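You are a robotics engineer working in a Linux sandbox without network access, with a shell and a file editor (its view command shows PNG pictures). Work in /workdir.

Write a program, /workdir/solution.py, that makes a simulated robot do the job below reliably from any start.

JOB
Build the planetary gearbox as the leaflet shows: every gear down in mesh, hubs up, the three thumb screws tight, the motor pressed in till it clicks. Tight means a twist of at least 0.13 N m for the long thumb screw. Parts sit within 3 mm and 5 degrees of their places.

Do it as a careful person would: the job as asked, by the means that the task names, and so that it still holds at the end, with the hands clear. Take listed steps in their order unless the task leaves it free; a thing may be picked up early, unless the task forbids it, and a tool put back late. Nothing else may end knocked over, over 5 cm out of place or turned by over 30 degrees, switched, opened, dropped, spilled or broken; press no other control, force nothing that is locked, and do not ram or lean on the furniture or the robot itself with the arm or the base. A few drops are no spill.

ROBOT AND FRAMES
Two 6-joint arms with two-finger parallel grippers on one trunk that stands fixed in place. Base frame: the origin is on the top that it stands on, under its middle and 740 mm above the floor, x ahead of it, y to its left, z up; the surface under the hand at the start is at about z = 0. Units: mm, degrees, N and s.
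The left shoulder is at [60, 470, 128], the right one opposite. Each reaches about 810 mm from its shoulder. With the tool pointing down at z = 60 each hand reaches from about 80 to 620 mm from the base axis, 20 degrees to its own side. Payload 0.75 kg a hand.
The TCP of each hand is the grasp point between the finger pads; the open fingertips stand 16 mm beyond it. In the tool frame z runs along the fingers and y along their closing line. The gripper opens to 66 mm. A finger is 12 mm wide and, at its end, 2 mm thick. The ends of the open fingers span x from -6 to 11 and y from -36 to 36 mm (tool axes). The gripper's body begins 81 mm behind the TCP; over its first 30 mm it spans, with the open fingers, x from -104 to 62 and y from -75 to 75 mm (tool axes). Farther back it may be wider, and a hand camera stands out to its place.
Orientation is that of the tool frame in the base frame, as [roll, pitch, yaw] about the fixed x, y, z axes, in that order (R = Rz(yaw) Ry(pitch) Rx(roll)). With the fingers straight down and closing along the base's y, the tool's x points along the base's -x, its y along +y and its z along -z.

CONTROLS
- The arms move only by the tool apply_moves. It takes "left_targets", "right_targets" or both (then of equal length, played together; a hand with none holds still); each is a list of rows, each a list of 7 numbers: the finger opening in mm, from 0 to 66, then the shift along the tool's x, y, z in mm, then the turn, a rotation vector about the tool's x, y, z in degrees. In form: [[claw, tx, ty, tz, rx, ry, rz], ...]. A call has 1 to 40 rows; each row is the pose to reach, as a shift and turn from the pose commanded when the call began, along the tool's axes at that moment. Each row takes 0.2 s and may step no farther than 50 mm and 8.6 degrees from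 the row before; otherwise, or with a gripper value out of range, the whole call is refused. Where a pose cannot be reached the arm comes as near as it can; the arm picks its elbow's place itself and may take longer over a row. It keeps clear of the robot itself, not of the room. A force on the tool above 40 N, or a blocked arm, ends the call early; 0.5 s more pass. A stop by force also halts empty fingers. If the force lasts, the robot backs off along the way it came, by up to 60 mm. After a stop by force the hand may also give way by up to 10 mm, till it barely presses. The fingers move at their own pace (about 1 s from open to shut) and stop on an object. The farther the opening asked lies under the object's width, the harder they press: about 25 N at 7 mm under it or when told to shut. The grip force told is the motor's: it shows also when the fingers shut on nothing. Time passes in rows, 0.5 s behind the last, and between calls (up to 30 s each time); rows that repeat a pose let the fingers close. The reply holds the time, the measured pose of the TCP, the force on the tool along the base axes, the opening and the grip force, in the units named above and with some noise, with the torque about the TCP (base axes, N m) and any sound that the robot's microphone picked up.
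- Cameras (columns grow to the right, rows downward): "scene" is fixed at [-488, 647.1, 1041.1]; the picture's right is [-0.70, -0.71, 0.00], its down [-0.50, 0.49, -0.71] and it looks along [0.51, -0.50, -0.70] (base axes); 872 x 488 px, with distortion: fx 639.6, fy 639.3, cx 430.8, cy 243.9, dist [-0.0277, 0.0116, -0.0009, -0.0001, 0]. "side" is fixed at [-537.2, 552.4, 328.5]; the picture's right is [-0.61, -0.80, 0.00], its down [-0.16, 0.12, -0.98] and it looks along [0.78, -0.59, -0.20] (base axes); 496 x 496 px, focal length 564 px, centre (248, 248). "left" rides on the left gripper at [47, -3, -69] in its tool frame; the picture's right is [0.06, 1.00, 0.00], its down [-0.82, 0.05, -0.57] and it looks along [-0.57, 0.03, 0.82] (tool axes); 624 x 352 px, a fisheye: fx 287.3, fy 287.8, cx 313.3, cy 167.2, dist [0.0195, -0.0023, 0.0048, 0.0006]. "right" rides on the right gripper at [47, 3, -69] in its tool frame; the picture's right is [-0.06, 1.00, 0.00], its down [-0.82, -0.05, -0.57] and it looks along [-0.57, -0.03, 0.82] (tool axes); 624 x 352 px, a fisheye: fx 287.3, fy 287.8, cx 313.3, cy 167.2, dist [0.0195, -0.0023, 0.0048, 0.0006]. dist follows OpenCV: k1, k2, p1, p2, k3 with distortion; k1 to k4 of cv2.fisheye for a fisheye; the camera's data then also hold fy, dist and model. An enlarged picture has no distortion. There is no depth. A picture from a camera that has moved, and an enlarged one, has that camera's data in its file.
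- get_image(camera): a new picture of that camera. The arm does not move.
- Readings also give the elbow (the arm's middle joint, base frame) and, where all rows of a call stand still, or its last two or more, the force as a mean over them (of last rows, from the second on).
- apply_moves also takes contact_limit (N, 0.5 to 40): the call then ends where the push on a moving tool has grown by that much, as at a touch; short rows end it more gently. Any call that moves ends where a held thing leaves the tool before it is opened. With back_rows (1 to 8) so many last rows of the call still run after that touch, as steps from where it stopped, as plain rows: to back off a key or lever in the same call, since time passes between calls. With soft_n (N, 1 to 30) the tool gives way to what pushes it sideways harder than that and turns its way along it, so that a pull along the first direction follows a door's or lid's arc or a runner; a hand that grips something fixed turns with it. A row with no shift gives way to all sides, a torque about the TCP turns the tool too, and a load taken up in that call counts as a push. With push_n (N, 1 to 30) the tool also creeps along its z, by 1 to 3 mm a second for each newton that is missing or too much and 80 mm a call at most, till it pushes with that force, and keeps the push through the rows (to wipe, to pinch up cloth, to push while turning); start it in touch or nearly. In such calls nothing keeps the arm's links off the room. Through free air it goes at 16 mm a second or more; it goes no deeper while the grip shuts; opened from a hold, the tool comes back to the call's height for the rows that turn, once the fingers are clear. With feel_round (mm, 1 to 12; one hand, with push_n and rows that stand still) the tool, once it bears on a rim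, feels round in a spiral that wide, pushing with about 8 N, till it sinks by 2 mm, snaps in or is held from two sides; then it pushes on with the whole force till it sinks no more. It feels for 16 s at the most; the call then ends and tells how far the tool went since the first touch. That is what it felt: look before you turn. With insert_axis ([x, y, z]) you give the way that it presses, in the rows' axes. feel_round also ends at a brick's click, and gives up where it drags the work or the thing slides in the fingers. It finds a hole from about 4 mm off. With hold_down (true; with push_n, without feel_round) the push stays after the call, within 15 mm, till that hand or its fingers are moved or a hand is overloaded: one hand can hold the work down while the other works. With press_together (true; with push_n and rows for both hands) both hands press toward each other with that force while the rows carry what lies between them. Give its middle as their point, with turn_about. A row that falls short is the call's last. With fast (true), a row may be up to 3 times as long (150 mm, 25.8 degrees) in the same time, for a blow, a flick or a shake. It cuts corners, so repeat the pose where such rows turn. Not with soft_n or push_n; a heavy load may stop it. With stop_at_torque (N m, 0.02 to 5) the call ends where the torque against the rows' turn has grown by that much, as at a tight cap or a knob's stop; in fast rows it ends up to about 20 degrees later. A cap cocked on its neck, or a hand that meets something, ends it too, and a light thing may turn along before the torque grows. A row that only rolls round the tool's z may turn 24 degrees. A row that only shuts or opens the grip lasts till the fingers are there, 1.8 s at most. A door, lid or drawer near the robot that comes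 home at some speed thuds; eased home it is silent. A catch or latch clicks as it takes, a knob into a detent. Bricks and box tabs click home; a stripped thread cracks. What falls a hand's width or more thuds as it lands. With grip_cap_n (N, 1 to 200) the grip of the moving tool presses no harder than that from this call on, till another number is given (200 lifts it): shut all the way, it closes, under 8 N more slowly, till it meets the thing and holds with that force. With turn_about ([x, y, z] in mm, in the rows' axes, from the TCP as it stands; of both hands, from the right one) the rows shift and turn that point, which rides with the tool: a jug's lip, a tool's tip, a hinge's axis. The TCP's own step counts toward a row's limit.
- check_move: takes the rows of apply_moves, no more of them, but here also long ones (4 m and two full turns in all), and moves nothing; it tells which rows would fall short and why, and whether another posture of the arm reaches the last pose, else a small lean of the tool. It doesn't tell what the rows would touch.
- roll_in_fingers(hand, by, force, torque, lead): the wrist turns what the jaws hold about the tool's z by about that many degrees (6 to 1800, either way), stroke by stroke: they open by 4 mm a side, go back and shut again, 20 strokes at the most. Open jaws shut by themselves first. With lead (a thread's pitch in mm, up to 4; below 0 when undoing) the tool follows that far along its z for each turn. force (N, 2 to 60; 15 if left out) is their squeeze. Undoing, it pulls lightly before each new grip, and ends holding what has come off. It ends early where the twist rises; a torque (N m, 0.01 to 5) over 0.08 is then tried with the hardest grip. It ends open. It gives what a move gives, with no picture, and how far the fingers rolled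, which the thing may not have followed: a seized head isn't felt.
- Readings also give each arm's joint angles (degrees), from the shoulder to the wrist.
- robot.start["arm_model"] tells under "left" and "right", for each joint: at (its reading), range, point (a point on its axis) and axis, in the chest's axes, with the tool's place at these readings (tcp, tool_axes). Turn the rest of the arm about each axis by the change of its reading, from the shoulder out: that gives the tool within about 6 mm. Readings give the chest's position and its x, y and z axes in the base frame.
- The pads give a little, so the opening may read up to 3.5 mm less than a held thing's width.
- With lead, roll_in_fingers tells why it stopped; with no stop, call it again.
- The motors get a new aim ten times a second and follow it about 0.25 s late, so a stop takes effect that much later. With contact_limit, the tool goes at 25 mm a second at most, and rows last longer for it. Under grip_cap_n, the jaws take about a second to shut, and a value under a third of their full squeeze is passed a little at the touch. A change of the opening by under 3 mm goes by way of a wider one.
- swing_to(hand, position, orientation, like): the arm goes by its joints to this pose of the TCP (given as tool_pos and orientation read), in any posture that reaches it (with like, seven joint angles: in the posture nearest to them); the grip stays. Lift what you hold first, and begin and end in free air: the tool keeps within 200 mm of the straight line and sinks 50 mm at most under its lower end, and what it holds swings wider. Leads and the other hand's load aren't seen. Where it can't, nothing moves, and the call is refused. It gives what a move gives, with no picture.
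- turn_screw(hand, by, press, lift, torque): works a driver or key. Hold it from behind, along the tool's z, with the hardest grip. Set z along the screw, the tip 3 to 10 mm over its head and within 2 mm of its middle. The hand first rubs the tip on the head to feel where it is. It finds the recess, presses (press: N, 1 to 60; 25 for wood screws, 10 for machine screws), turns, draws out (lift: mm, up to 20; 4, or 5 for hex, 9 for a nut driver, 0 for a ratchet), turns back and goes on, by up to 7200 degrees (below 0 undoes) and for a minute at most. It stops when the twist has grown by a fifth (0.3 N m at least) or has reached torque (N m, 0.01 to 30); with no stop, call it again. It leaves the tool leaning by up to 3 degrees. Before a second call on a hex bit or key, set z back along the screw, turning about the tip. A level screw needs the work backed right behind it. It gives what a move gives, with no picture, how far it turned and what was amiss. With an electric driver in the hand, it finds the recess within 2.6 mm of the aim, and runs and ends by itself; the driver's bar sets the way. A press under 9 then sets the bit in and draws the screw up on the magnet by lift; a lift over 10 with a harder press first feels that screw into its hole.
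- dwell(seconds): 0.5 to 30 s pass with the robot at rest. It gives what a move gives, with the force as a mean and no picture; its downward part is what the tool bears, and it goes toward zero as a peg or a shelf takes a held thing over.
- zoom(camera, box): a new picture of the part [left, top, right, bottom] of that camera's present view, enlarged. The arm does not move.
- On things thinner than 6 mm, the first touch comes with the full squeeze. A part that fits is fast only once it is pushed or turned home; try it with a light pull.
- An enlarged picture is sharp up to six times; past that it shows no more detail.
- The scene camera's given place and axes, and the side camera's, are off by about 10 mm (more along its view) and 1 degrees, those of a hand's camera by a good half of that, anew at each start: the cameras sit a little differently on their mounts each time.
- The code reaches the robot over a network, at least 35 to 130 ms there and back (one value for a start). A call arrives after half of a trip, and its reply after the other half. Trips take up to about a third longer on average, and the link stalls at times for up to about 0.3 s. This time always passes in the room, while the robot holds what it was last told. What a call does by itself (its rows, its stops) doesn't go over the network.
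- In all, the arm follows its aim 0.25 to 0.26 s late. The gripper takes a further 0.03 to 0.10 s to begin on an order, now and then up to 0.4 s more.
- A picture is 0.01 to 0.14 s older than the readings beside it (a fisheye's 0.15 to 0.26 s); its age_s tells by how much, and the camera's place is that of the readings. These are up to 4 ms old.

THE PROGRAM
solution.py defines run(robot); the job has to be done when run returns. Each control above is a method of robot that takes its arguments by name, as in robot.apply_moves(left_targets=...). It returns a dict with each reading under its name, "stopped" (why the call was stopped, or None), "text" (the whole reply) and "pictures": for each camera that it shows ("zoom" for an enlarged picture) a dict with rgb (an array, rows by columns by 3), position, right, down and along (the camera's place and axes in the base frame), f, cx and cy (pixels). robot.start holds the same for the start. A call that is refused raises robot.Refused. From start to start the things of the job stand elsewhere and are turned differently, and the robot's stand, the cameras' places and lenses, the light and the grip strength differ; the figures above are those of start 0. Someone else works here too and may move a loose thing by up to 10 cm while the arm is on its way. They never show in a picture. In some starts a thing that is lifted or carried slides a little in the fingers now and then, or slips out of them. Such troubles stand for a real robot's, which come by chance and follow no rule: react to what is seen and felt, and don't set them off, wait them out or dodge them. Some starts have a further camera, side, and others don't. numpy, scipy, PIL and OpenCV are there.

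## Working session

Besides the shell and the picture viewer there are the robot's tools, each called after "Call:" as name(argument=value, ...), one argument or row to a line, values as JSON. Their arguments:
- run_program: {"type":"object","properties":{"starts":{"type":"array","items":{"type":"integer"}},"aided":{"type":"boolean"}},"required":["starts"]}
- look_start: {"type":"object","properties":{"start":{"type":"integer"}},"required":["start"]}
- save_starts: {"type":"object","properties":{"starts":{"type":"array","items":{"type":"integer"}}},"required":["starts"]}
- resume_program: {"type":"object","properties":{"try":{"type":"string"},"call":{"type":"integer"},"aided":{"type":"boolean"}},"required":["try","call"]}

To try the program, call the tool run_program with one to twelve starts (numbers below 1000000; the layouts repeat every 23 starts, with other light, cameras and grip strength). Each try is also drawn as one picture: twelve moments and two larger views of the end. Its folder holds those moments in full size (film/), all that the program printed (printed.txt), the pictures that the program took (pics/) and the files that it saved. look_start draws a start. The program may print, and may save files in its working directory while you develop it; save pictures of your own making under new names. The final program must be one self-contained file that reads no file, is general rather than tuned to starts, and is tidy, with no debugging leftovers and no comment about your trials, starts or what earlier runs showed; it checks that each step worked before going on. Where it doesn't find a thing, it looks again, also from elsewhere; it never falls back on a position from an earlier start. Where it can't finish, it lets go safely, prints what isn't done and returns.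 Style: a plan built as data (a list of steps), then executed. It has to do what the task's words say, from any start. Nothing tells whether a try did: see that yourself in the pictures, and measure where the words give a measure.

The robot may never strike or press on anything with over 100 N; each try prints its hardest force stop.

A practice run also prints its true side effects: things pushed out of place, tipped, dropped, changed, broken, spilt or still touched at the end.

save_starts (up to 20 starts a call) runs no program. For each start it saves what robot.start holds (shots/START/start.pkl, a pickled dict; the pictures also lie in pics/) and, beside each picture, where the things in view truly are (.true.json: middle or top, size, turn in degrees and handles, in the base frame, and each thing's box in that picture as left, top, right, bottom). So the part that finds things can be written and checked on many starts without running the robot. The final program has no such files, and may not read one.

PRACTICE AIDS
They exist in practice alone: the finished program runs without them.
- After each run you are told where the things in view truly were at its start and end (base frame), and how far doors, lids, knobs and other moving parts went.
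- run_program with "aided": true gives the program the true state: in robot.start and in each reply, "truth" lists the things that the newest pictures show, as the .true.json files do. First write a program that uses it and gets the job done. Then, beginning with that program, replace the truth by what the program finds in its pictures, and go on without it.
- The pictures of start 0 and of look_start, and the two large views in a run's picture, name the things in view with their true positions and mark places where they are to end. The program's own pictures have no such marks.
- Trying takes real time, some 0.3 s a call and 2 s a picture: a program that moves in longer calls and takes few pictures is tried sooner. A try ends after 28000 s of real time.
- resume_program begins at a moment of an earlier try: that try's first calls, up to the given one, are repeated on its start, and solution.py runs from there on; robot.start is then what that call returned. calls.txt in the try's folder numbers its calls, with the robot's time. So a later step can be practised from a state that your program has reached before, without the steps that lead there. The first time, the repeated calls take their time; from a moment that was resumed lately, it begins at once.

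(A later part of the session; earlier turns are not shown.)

View /workdir/view/scenes0.png

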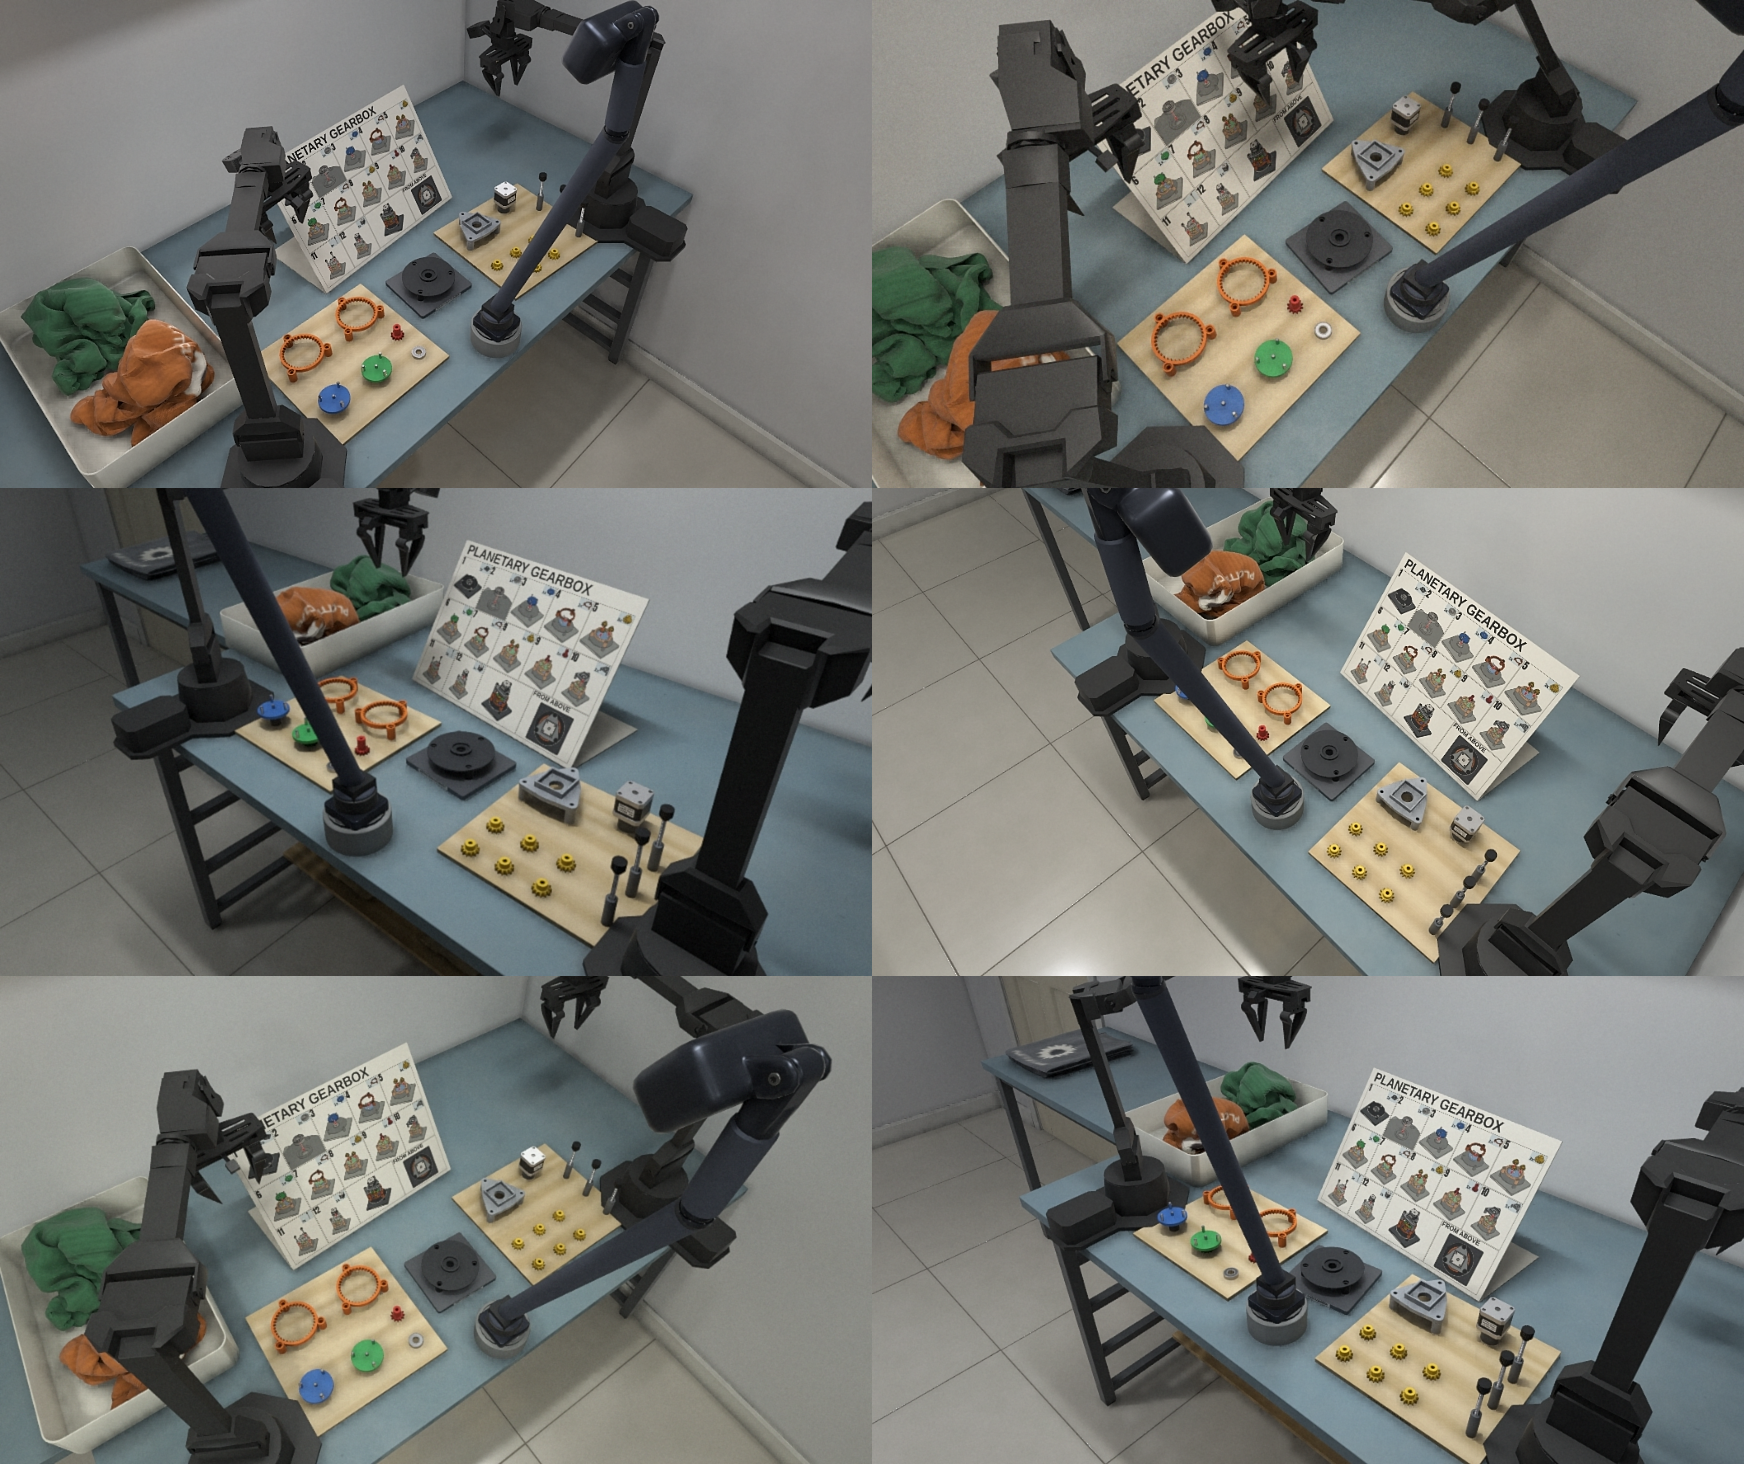

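```bash
cd /workdir; cat > solution.py <<'E'
import cv2
def run(robot):
    def z(cam,box,name):
        r=robot.zoom(camera=cam,box=box)
        p=r['pictures']['zoom']
        print(name,{k:(v.shape if k=='rgb' else v) for k,v in p.items()}, r['text'][:200])
        cv2.imwrite(name+'.png',p['rgb'][...,::-1])
    z('scene',[400,40,670,290],'leaf')
    z('scene',[440,50,560,140],'leaf1')
    z('scene',[530,80,650,180],'leaf2')
    z('scene',[415,115,535,205],'leaf3')
    z('scene',[500,140,620,270],'leaf4')
    z('scene',[405,160,525,250],'leaf5')
    z('scene',[400,230,520,320],'stand')
    z('scene',[510,260,690,360],'lid')
    z('scene',[590,300,690,450],'screws')
    z('scene',[470,315,590,420],'planets')
    z('scene',[245,180,420,290],'leftboard')
    print(robot.start.keys())
    print(robot.start.get('truth'))
E
```

```text
(no output)
```

Call:
run_program(
  starts=[2],
  aided=true,
)

```text
start 2: the program ran to its end; ended at 1 s after 11 calls; force stops 0; side effects: none; picture: runs/003_start2/film.png
truly, at the start (base frame, mm): gearbox stand middle [227.0, -7.0, 20.0], turned -95.0 degrees; wide ball bearing middle [75.0, 140.0, 13.0], turned -90.0 degrees; blue planet carrier middle [95.0, 330.0, 33.0], turned -90.0 degrees; green planet carrier middle [95.0, 230.0, 29.0], turned -90.0 degrees; orange ring gear middle [230.0, 308.0, 23.0], turned -90.0 degrees; yellow planet gear middle [132.0, -152.0, 18.0], turned -89.0 degrees; yellow planet gear middle [133.0, -211.0, 18.0], turned -83.0 degrees; yellow planet gear middle [134.0, -271.0, 18.0], turned -75.0 degrees; orange ring gear middle [230.0, 172.0, 23.0], turned -90.0 degrees; yellow planet gear middle [71.0, -154.0, 18.0], turned -89.0 degrees; yellow planet gear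 middle [74.0, -211.0, 18.0], turned -82.0 degrees; yellow planet gear middle [75.0, -271.0, 18.0], turned -76.0 degrees; red sun gear middle [137.0, 140.0, 24.0], turned -90.0 degrees; grey gearbox lid middle [249.0, -184.0, 32.0], turned -90.0 degrees; long thumb screw middle [209.0, -362.0, 63.0], turned -91.0 degrees; long thumb screw middle [147.0, -361.0, 63.0], turned -93.0 degrees
truly, at the end (base frame, mm): gearbox stand middle [227.0, -7.0, 20.0], turned -95.0 degrees; wide ball bearing middle [75.0, 140.0, 13.0], turned -90.0 degrees; blue planet carrier middle [95.0, 330.0, 33.0], turned -90.0 degrees; green planet carrier middle [95.0, 230.0, 29.0], turned -90.0 degrees; orange ring gear middle [230.0, 308.0, 23.0], turned -90.0 degrees; yellow planet gear middle [132.0, -152.0, 18.0], turned -89.0 degrees; yellow planet gear middle [133.0, -211.0, 18.0], turned -83.0 degrees; yellow planet gear middle [134.0, -271.0, 18.0], turned -75.0 degrees; orange ring gear middle [230.0, 172.0, 23.0], turned -90.0 degrees; yellow planet gear middle [71.0, -154.0, 18.0], turned -89.0 degrees; yellow planet gear middle [74.0, -211.0, 18.0], turned -82.0 degrees; yellow planet gear middle [75.0, -271.0, 18.0], turned -76.0 degrees; red sun gear middle [137.0, 140.0, 24.0], turned -90.0 degrees; grey gearbox lid middle [249.0, -184.0, 32.0], turned -90.0 degrees; long thumb screw middle [209.0, -362.0, 63.0], turned -91.0 degrees; long thumb screw middle [147.0, -361.0, 63.0], turned -93.0 degrees
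_pos', 'right_orientation', 'right_contact_force', 'right_torque', 'right_width', 'right_grip_force', 'right_joint angles', 'right_elbow', 'chest position', 'chest axes', 'truth', 'pictures', 'arm_model'])
[{'name': 'gearbox stand', 'centre': [227.0, -7.0, 20.0], 'size': [140.0, 130.0, 40.0], 'yaw': -95.0, 'tilt': 0, 'foot_top_z': [0.0, 40.0]}, {'name': 'wide ball bearing', 'centre': [75.0, 140.0, 13.0], 'size': [28.0, 28.0, 8.0], 'yaw': -90.0, 'tilt': 0, 'foot_top_z': [9.0, 17.0]}, {'name': 'blue planet carrier', 'centre': [95.0, 330.0, 33.0], 'size': [58.0, 58.0, 48.0], 'yaw': -90.0, 'tilt': 0, 'foot_top_z': [9.0, 57.0]}, {'name': 'green planet carrier', 'centre': [95.0, 230.0, 29.0], 'size': [58.0, 58.0, 40.0], 'yaw': -90.0, 'tilt': 0, 'foot_top_z': [9.0, 49.0]}, {'name': 'orange ring gear', 'centre': [230.0, 308.0, 23.0], 'size': [99.0, 98.0, 28.0], 'yaw': -90.0, 'tilt': 0, 'foot_top_z': [9.0, 37.0]}, {'name': 'yellow planet gear', 'centre': [132.0, -152.0, 18.0], 'size': [26.0, 26.0, 17.0], 'yaw': -89.0, 'tilt': 0, 'foot_top_z': [9.0, 26.0]}, {'name': 'yellow planet gear', 'centre': [133.0, -211.0, 18.0], 'size': [26.0, 26.0, 17.0], 'yaw': -83.0, 'tilt': 0, 'foot_top_z': [9.0, 26.0]}, {'name': 'yellow planet gear', 'centre': [134.0, -271.0, 18.0], 'size': [26.0, 26.0, 17.0], 'yaw': -75.0, 'tilt': 0, 'foot_top_z': [9.0, 26.0]}, {'name': 'orange ring gear', 'centre': [230.0, 172.0, 23.0], 'size': [99.0, 98.0, 28.0], 'yaw': -90.0, 'tilt': 0, 'foot_top_z': [9.0, 37.0]}, {'name': 'yellow planet gear', 'centre': [71.0, -154.0, 18.0], 'size': [26.0, 26.0, 17.0], 'yaw': -89.0, 'tilt': 0, 'foot_top_z': [9.0, 26.0]}, {'name': 'yellow planet gear', 'centre': [74.0, -211.0, 18.0], 'size': [26.0, 26.0, 17.0], 'yaw': -82.0, 'tilt': 0, 'foot_top_z': [9.0, 26.0]}, {'name': 'yellow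 planet gear', 'centre': [75.0, -271.0, 18.0], 'size': [26.0, 26.0, 17.0], 'yaw': -76.0, 'tilt': 0, 'foot_top_z': [9.0, 26.0]}, {'name': 'red sun gear', 'centre': [137.0, 140.0, 24.0], 'size': [27.0, 27.0, 30.0], 'yaw': -90.0, 'tilt': 0, 'foot_top_z': [9.0, 39.0]}, {'name': 'grey gearbox lid', 'centre': [249.0, -184.0, 32.0], 'size': [100.0, 94.0, 45.0], 'yaw': -90.0, 'tilt': 0, 'foot_top_z': [9.0, 54.0]}, {'name': 'long thumb screw', 'centre': [209.0, -362.0, 63.0], 'size': [18.0, 18.0, 107.0], 'yaw': -91.0, 'tilt': 0, 'foot_top_z': [9.0, 116.0]}, {'name': 'long thumb screw', 'centre': [147.0, -361.0, 63.0], 'size': [18.0, 18.0, 107.0], 'yaw': -93.0, 'tilt': 2, 'foot_top_z': [9.0, 116.0]}]
```

```bash
cd /workdir; ls -R runs/003_start2; head -c 1500 runs/003_start2/printed.txt; cat runs/003_start2/calls.txt
```

```text
runs/003_start2:
calls.txt
film
film.png
leaf.png
leaf1.png
leaf2.png
leaf3.png
leaf4.png
leaf5.png
leftboard.png
lid.png
pics
planets.png
printed.txt
screws.png
solution.py
stand.png

runs/003_start2/film:
00_0s.png
01_0s.png
02_0s.png
03_0s.png
04_0s.png
05_0s.png
06_1s.png
07_1s.png
08_1s.png
09_1s.png
10_1s.png
11_1s.png

runs/003_start2/pics:
000_left.json
000_left.png
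000_right.json
000_right.png
000_scene.json
000_scene.png
000_side.json
000_side.png
001_zoom.json
001_zoom.png
002_zoom.json
002_zoom.png
003_zoom.json
003_zoom.png
004_zoom.json
004_zoom.png
005_zoom.json
005_zoom.png
006_zoom.json
006_zoom.png
007_zoom.json
007_zoom.png
008_zoom.json
008_zoom.png
009_zoom.json
009_zoom.png
010_zoom.json
010_zoom.png
011_zoom.json
011_zoom.png
leaf {'position': array([-467.3, -561. ,  667.5]), 'right': array([ 0.6668, -0.7453,  0.    ]), 'down': array([-0.4071, -0.3642, -0.8376]), 'along': array([ 0.6243,  0.5585, -0.5462]), 'f': 1239.6, 'cx': 232.6, 'cy': 397.3, 'age_s': 0.079, 'rgb': (487, 872, 3)} 1.94 times; it has an f, cx and cy of its own
leaf1 {'position': array([-467.3, -561. ,  667.5]), 'right': array([ 0.6668, -0.7453,  0.    ]), 'down': array([-0.4071, -0.3642, -0.8376]), 'along': array([ 0.6243,  0.5585, -0.5462]), 'f': 3441.6, 'cx': 62.5, 'cy': 1046.6, 'age_s': 0.082, 'rgb': (487, 872, 3)} 5.38 times; it has an f, cx and cy of its own
leaf2 {'position': array([-467.3, -561. ,  667.5]), 'right': array([ 0.6668, -0.7453,  0.    ]), 'down': array([-0.4071, -0.3642, -0.8376]), 'along': array([ 0.6243,  0.5585, -0.5462]), 'f': 3096.6, 'cx': -337.3, 'cy': 796.7, 'age_s': 0.095, 'rgb': (487, 872, 3)} 4.84 times; it has an f, cx and cy of its own
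leaf3 {'position': array([-467.3, -561. ,  667.5]), 'right': array([ 0.6668, -0.7453,  0.    ]), 'down': array([-0.4071, -0.3642, -0.8376]), 'along': array([ 0.6243,  0.5585, -0.5462]), 'f': 3457.4, 'cx': 196.5, 'cy': 697.7, 'age_s': 0.108, 'rgb': (487, 872, 3)} 5.41 times; it has an f, cx and cy of its own
leaf4 {'position': array([-467.3, -561. ,  667.5]), 'right': array([ 0.6668, -0.7453,  0.    ]), 'down': array([-0.4071, -0.3642, -0.8376]), 'along': array([ 0.6243,  0.5585, -0.5462]), 'f': 2389.7, 'cx': -47.9, 'cy': 389.3, 'age_s': 0.111, 'rgb': (487, 872, 3)} 31 0.1 s zoom
2 0.1 s zoom
3 0.2 s zoom
4 0.3 s zoom
5 0.4 s zoom
6 0.4 s zoom
7 0.5 s zoom
8 0.6 s zoom
9 0.7 s zoom
10 0.7 s zoom
11 0.8 s zoom
```

```bash
cd /workdir; cat > dev/mont.py <<'E'
import sys,cv2,numpy as np
out=sys.argv[1]; cols=int(sys.argv[2]); sc=float(sys.argv[3]); fs=sys.argv[4:]
ims=[cv2.imread(f) for f in fs]
h=max(i.shape[0] for i in ims); w=max(i.shape[1] for i in ims)
ims=[cv2.copyMakeBorder(i,0,h-i.shape[0],0,w-i.shape[1],cv2.BORDER_CONSTANT) for i in ims]
ims=[cv2.resize(i,None,fx=sc,fy=sc,interpolation=cv2.INTER_AREA if sc<1 else cv2.INTER_CUBIC) for i in ims]
for i,f in zip(ims,fs): cv2.putText(i,f.split('/')[-1][:-4],(4,14),0,0.45,(0,255,255),1)
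while len(ims)%cols: ims.append(np.zeros_like(ims[0]))
cv2.imwrite(out,np.vstack([np.hstack(ims[i:i+cols]) for i in range(0,len(ims),cols)]))
E
cd runs/003_start2; python3 ../../dev/mont.py ../../view/m1.png 2 1 leaf.png leaf1.png leaf2.png leaf3.png leaf4.png leaf5.png;  python3 ../../dev/mont.py ../../view/m2.png 2 1 stand.png lid.png screws.png planets.png leftboard.png
```

```text
(no output)
```

View /workdir/view/m1.png

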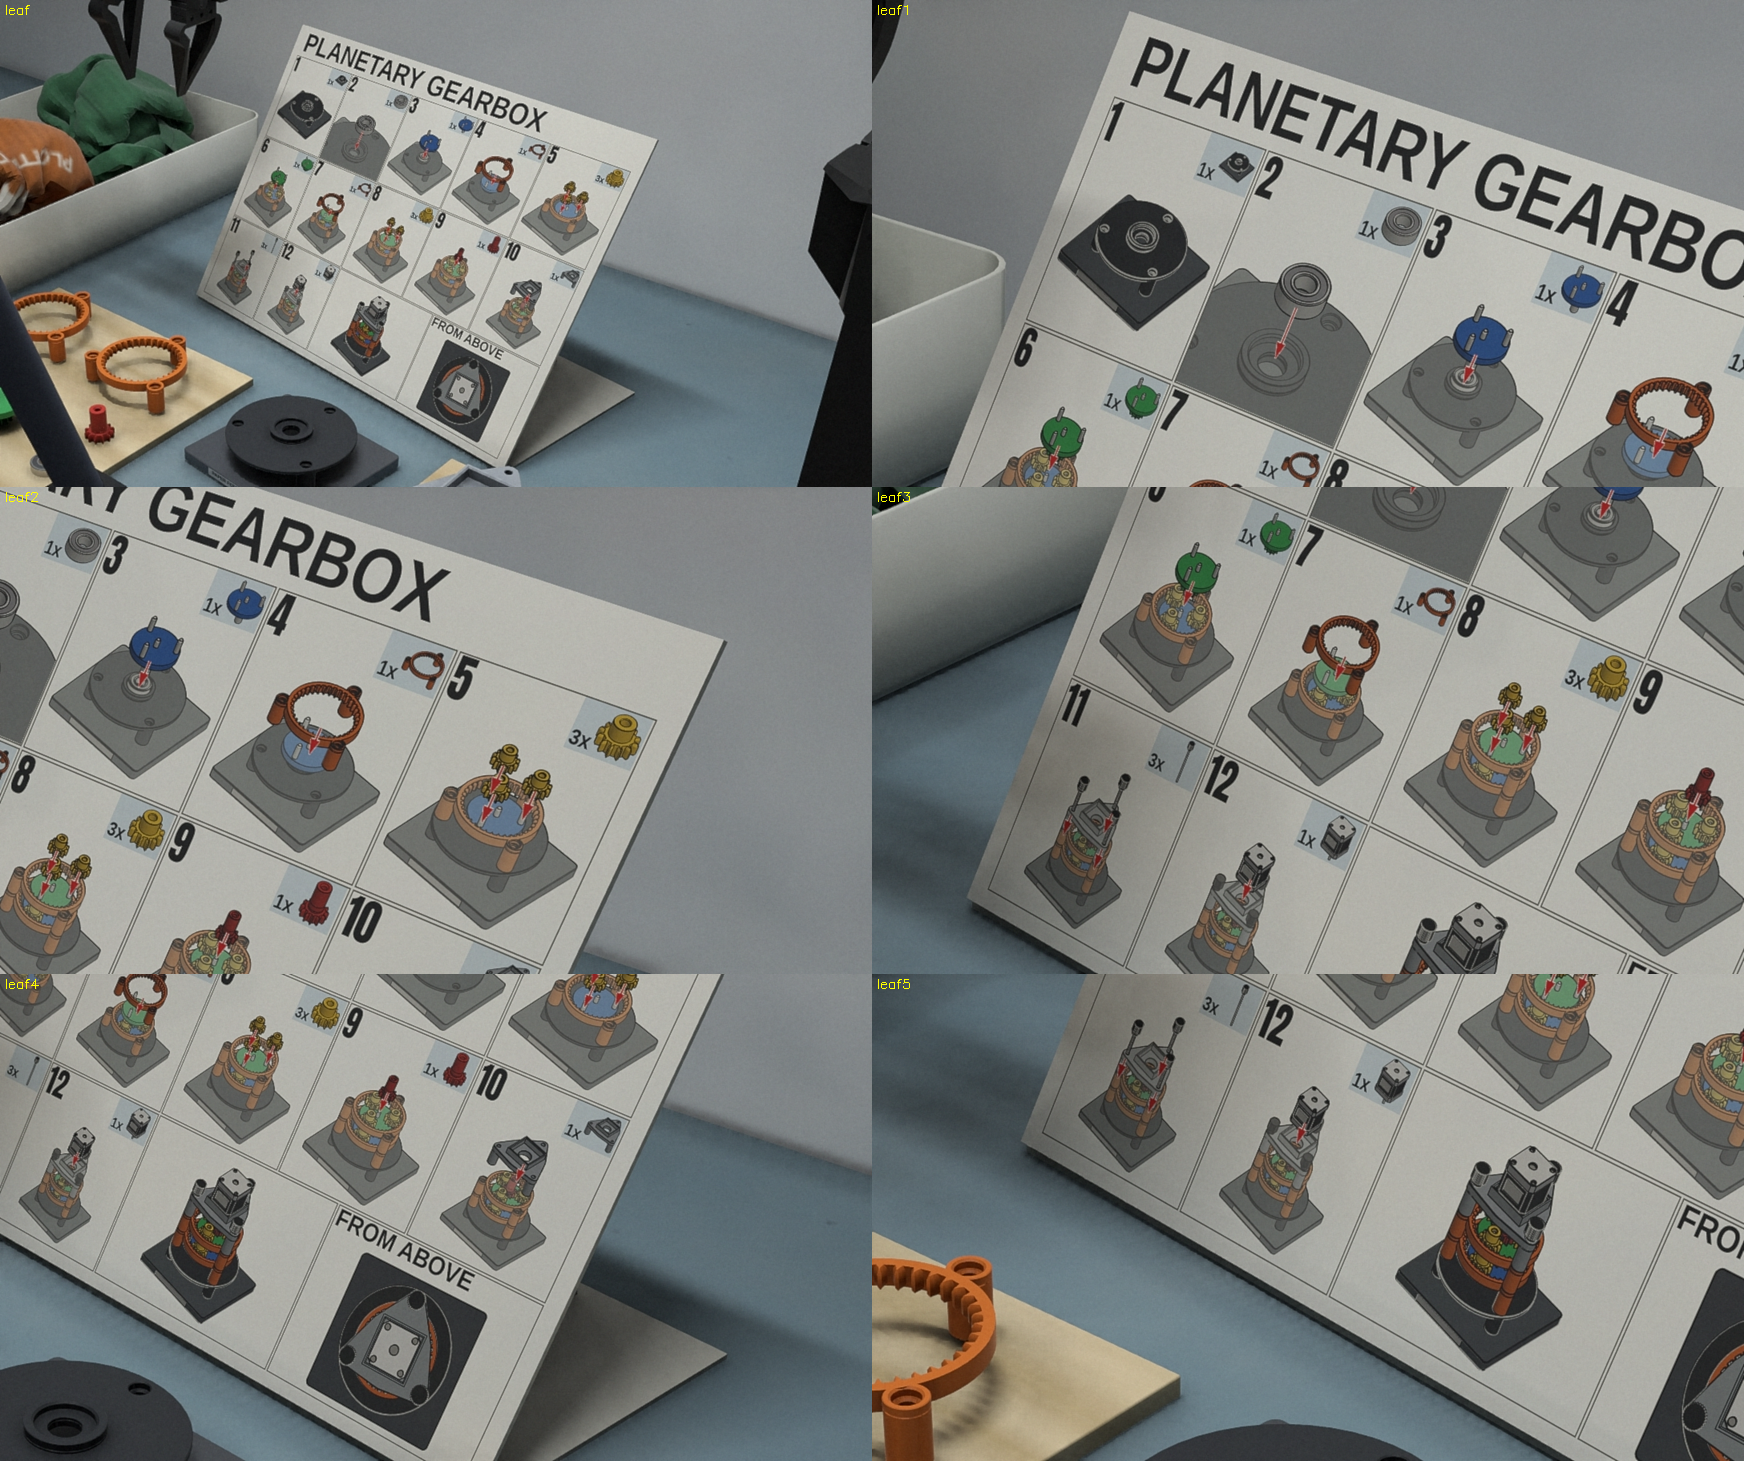

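View /workdir/view/m2.png

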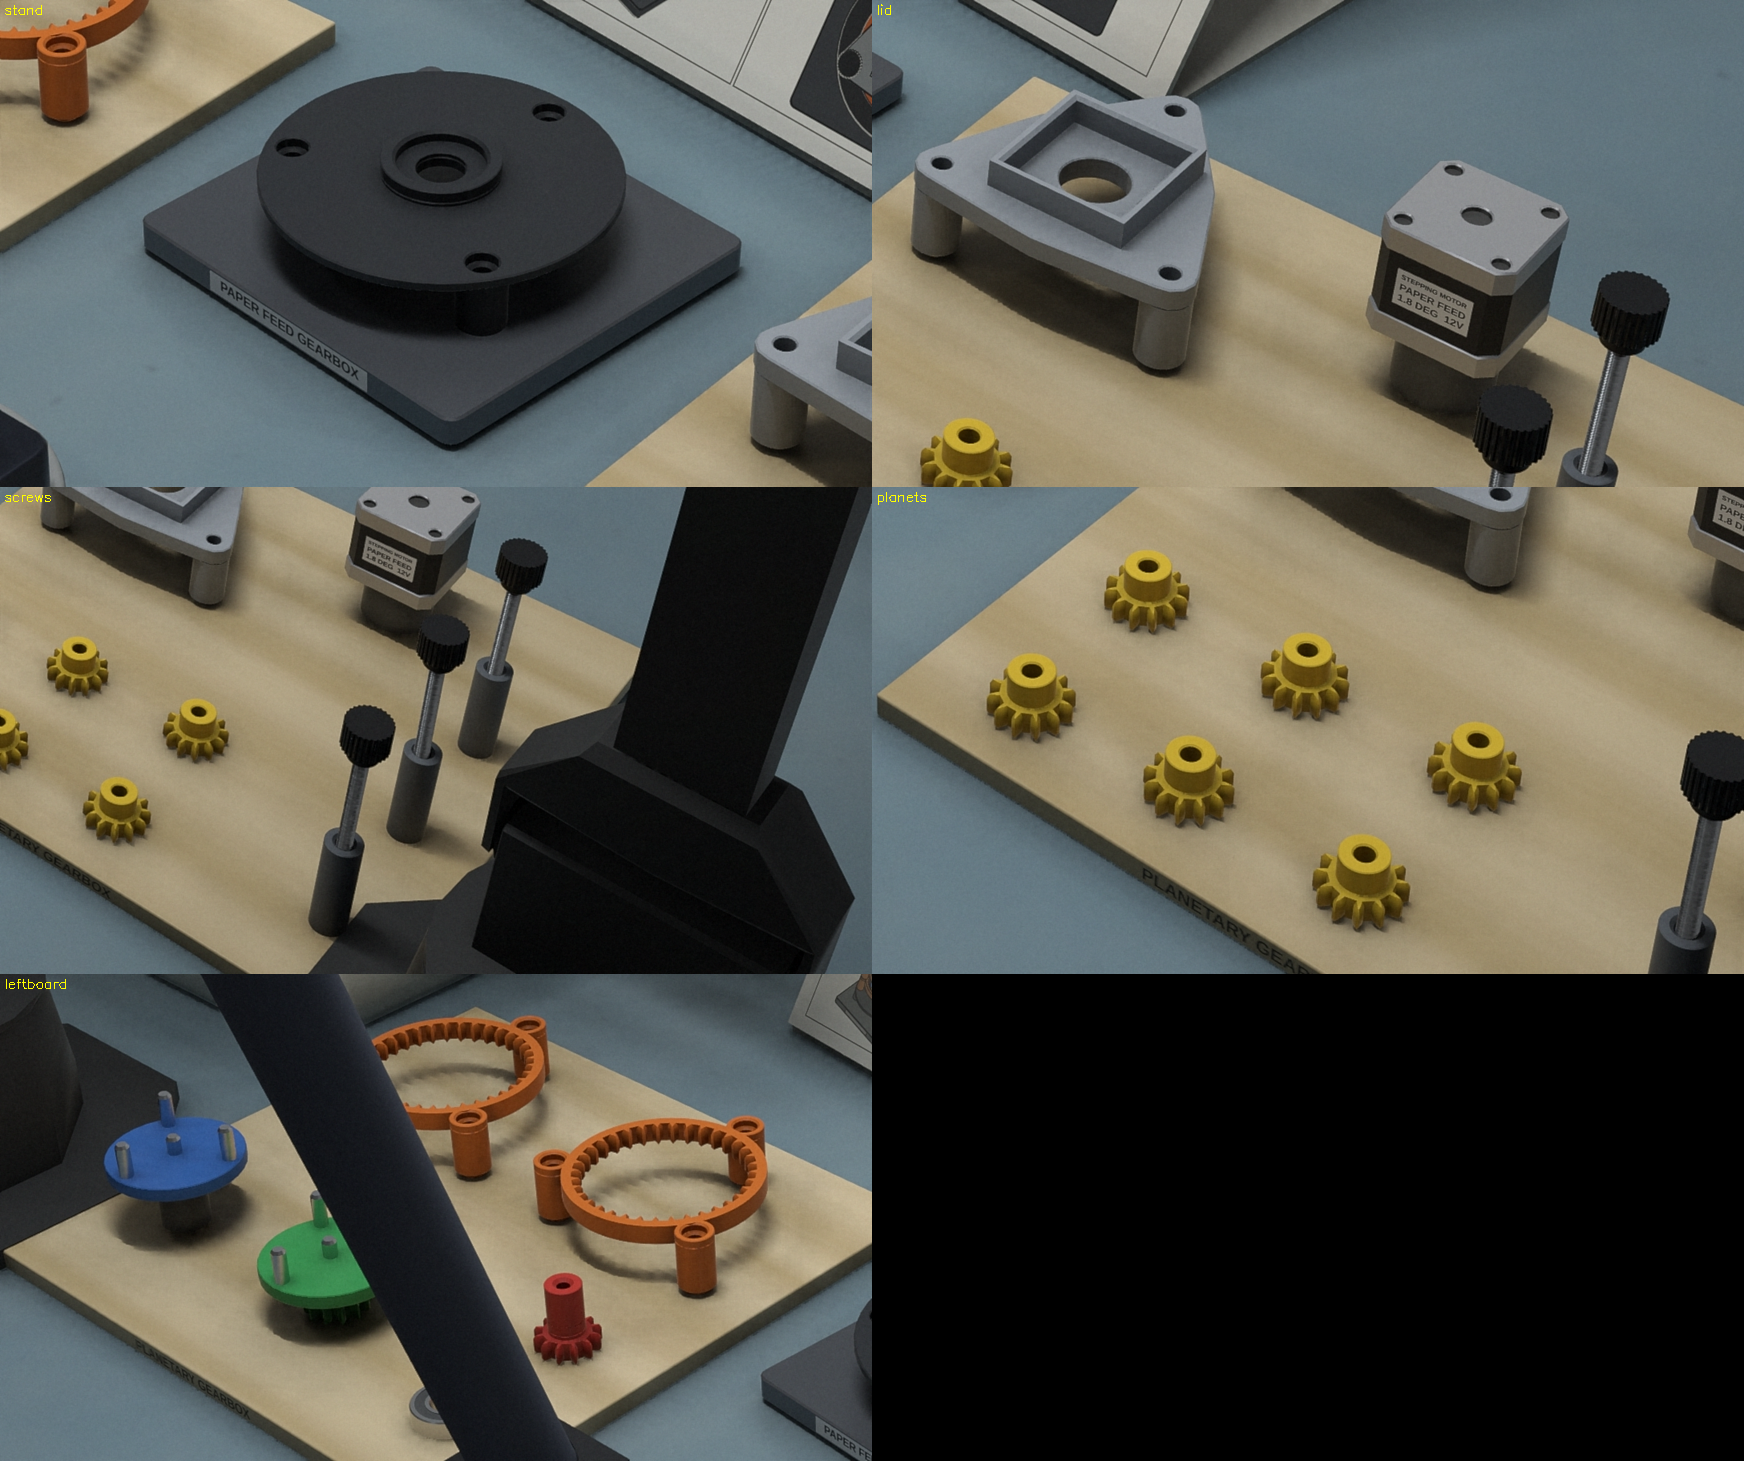

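```bash
cd /workdir; cat > dev/base0.py <<'E'
import time, math, pickle
import numpy as np, cv2
from scipy.spatial.transform import Rotation as Rot
np.set_printoptions(precision=2, suppress=True, linewidth=200)
def rot(e): return Rot.from_euler('xyz', e, degrees=True).as_matrix()
def down(yaw=0, lean=0): return rot([0,0,yaw]) @ rot([0,lean,0]) @ rot([180,0,180])
class Arm:
    def __init__(s, robot, side):
        s.r=robot; s.side=side; s.last=robot.start; s.w=66.
    @property
    def p(s): return np.array(s.last[s.side+'_tool_pos'])
    @property
    def R(s): return rot(s.last[s.side+'_orientation'])
    def rows(s, rows, **k):
        s.last=s.r.apply_moves(**{s.side+'_targets':[[float(v) for v in r] for r in rows]}, **k); return s.last
    def rel(s, d, rv=(0,0,0), n=None, hold=0, step=30, **k):
        d=s.R.T@np.array(d,float); rv=s.R.T@np.array(rv,float)
        n=n or max(1,int(math.ceil(max(np.linalg.norm(d)/step,np.linalg.norm(rv)/8))))
        rows=[[s.w,*(d*i/n),*(rv*i/n)] for i in range(1,n+1)]
        return s.rows(rows+[rows[-1]]*hold, **k)
    def go(s,p,R,**k):
        return s.rel(np.array(p)-s.p, Rot.from_matrix(R@s.R.T).as_rotvec(degrees=True), **k)
    def show(s,tag=''):
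        l=s.last; print(tag,l['t'],s.p,l[s.side+'_orientation'],'F',l[s.side+'_contact_force'],'T',l[s.side+'_torque'],'q',l[s.side+'_joint angles'],l[s.side+'_width'],l['stopped'])
E
cat dev/base0.py > solution.py; cat >> solution.py <<'E'
def run(robot):
    a=Arm(robot,'left')
    t0=time.time()
    a.show('start')
    r=a.go([200,250,220],down()); a.show('1'); print(r['text'], list(r['pictures']), time.time()-t0)
    r=a.go([190,0,130],down()); a.show('2'); print(time.time()-t0)
    r=a.go([190,0,130],down()); a.show('3')
    r=a.go([190,0,130],down()); a.show('4')
    r=robot.dwell(seconds=2); a.last=r; a.show('dwell'); print(r['text'])
    for ax in range(3):
        for sg in (1,-1):
            for i in range(6):
                d=np.zeros(3); d[ax]=sg
                a.rel(d); a.show(f'ax{ax} {sg}')
    print(time.time()-t0)
    r=robot.get_image(camera='left'); print(r['text'], r.keys()); print(time.time()-t0)
    r=robot.zoom(camera='left',box=[156,0,468,176]); print(r['text'],{k:(v.shape if k=='rgb' else v) for k,v in r['pictures']['zoom'].items()}); print(time.time()-t0)
    r=robot.zoom(camera='left',box=[0,0,624,352]); print(r['text'],{k:(v.shape if k=='rgb' else v) for k,v in r['pictures']['zoom'].items()}); print(time.time()-t0)
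    r=robot.zoom(camera='left',box=[400,0,600,100]); print(r['text'],{k:(v.shape if k=='rgb' else v) for k,v in r['pictures']['zoom'].items()}); print(time.time()-t0)
    print(robot.check_move(left_targets=[[66,0,0,-600,0,0,0]]))
E
```

```text
(no output)
```

Call:
run_program(
  starts=[0],
)

```text
start 0: the program ran to its end; ended at 39 s after 46 calls; force stops 0; side effects: none; picture: runs/004_start0/film.png
truly, at the start (base frame, mm): gearbox stand middle [195.0, -3.0, 20.0], turned -95.0 degrees; wide ball bearing middle [75.0, 140.0, 13.0], turned -90.0 degrees; blue planet carrier middle [95.0, 330.0, 33.0], turned -90.0 degrees; green planet carrier middle [95.0, 230.0, 29.0], turned -90.0 degrees; orange ring gear middle [230.0, 308.0, 23.0], turned -90.0 degrees; yellow planet gear middle [123.0, -144.0, 18.0], turned -94.0 degrees; yellow planet gear middle [119.0, -204.0, 18.0], turned -87.0 degrees; yellow planet gear middle [115.0, -264.0, 18.0], turned -80.0 degrees; orange ring gear middle [230.0, 172.0, 23.0], turned -90.0 degrees; yellow planet gear middle [63.0, -140.0, 18.0], turned -94.0 degrees; yellow planet gear middle [59.0, -200.0, 18.0], turned -87.0 degrees; yellow planet gear middle [55.0, -260.0, 18.0], turned -81.0 degrees; red sun gear middle [137.0, 140.0, 24.0], turned -90.0 degrees; grey gearbox lid middle [234.0, -188.0, 32.0], turned -94.0 degrees; long thumb screw middle [180.0, -363.0, 63.0], turned -94.0 degrees; long thumb screw middle [118.0, -359.0, 63.0], turned -94.0 degrees
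truly, at the end (base frame, mm): gearbox stand middle [195.0, -3.0, 20.0], turned -95.0 degrees; wide ball bearing middle [75.0, 140.0, 13.0], turned -90.0 degrees; blue planet carrier middle [95.0, 330.0, 33.0], turned -90.0 degrees; green planet carrier middle [95.0, 230.0, 29.0], turned -90.0 degrees; orange ring gear middle [230.0, 308.0, 23.0], turned -90.0 degrees; yellow planet gear middle [123.0, -144.0, 18.0], turned -94.0 degrees; yellow planet gear middle [119.0, -204.0, 18.0], turned -87.0 degrees; yellow planet gear middle [115.0, -264.0, 18.0], turned -80.0 degrees; orange ring gear middle [230.0, 172.0, 23.0], turned -90.0 degrees; yellow planet gear middle [63.0, -140.0, 18.0], turned -94.0 degrees; yellow planet gear middle [59.0, -200.0, 18.0], turned -87.0 degrees; yellow planet gear middle [55.0, -260.0, 18.0], turned -81.0 degrees; red sun gear middle [137.0, 140.0, 24.0], turned -90.0 degrees; grey gearbox lid middle [234.0, -188.0, 32.0], turned -94.0 degrees; long thumb screw middle [180.0, -363.0, 63.0], turned -94.0 degrees; long thumb screw middle [118.0, -359.0, 63.0], turned -94.0 degrees
5, -2.0] T [-0.13, -0.02, -0.01] q [74.3, 27.5, 0.0, 69.3, 0.1, 83.5, 74.2] 66.0 None
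ax2 1 33.0 [191.5   0.3 131.6] [179.6, -0.2, -180.0] F [-1.4, 3.6, -1.6] T [-0.13, -0.01, -0.01] q [74.3, 27.5, 0.0, 69.2, 0.1, 83.7, 74.2] 66.0 None
ax2 -1 33.8 [191.5  -0.6 132.7] [179.8, -0.1, -180.0] F [-0.9, 4.4, -0.3] T [-0.1, -0.01, -0.02] q [74.3, 27.5, 0.0, 69.0, 0.1, 83.8, 74.2] 66.0 None
ax2 -1 34.6 [191.5  -0.7 132.7] [179.8, -0.1, -180.0] F [-0.5, 1.6, 0.6] T [0.12, 0.04, -0.03] q [74.3, 27.5, 0.0, 69.0, 0.1, 83.8, 74.2] 66.0 None
ax2 -1 35.5 [191.5  -0.7 132.7] [179.8, -0.1, -180.0] F [-0.3, 1.4, 1.0] T [0.13, 0.07, -0.02] q [74.3, 27.5, 0.0, 69.0, 0.1, 83.8, 74.2] 66.0 None
ax2 -1 36.3 [191.8  -1.2 132.7] [179.9, -0.1, -180.0] F [0.9, 0.5, 0.5] T [0.13, 0.02, -0.02] q [74.3, 27.5, 0.0, 69.0, 0.1, 83.6, 74.3] 66.0 None
ax2 -1 37.1 [192.   -1.9 132.6] [-179.9, 0.0, 180.0] F [-0.4, -2.9, 1.8] T [0.12, 0.08, -0.02] q [74.3, 27.5, 0.0, 69.0, 0.1, 83.4, 74.3] 66.0 None
ax2 -1 37.9 [192.   -1.8 131.5] [-179.9, 0.0, 180.0] F [0.0, -3.2, 1.2] T [0.13, 0.08, -0.01] q [74.3, 27.5, 0.0, 69.2, 0.1, 83.1, 74.3] 66.0 None
30.783645391464233
taken dict_keys(['stopped', 'text', 'taken', 'pictures'])
32.395347118377686
1.59 times; it has an f, cx and cy of its own {'position': array([145.3,  -4.5, 199.9]), 'right': array([-0.06,  1.  , -0.  ]), 'down': array([0.82, 0.05, 0.57]), 'along': array([ 0.57,  0.03, -0.82]), 'f': 456.9, 'cx': 315.0, 'cy': 471.3, 'age_s': 0.185, 'rgb': (624, 624, 3)}
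33.86621975898743
0.51 times; it has an f, cx and cy of its own {'position': array([145.3,  -4.5, 199.9]), 'right': array([-0.06,  1.  , -0.  ]), 'down': array([0.82, 0.05, 0.57]), 'along': array([ 0.57,  0.03, -0.82]), 'f': 145.5, 'cx': 311.8, 'cy': 311.8, 'age_s': 0.171, 'rgb': (624, 624, 3)}
35.100165128707886
1.48 times; it has an f, cx and cy of its own {'position': array([145.3,  -4.5, 199.9]), 'right': array([-0.06,  1.  , -0.  ]), 'down': array([0.82, 0.05, 0.57]), 'along': array([ 0.57,  0.03, -0.82]), 'f': 425.8, 'cx': -134.9, 'cy': 584.8, 'age_s': 0.178, 'rgb': (624, 624, 3)}
36.30406093597412
{'stopped': None, 'text': 'left hand would fall short: row 1 (row 1: joint 5 at its end (1 is at the shoulder); short by 442.0 mm and 0.0 degrees; no clear posture reaches the last pose from here)', 'left hand would fall short': 'row 1 (row 1: joint 5 at its end (1 is at the shoulder); short by 442.0 mm and 0.0 degrees; no clear posture reaches the last pose from here)', 'pictures': {}}
```

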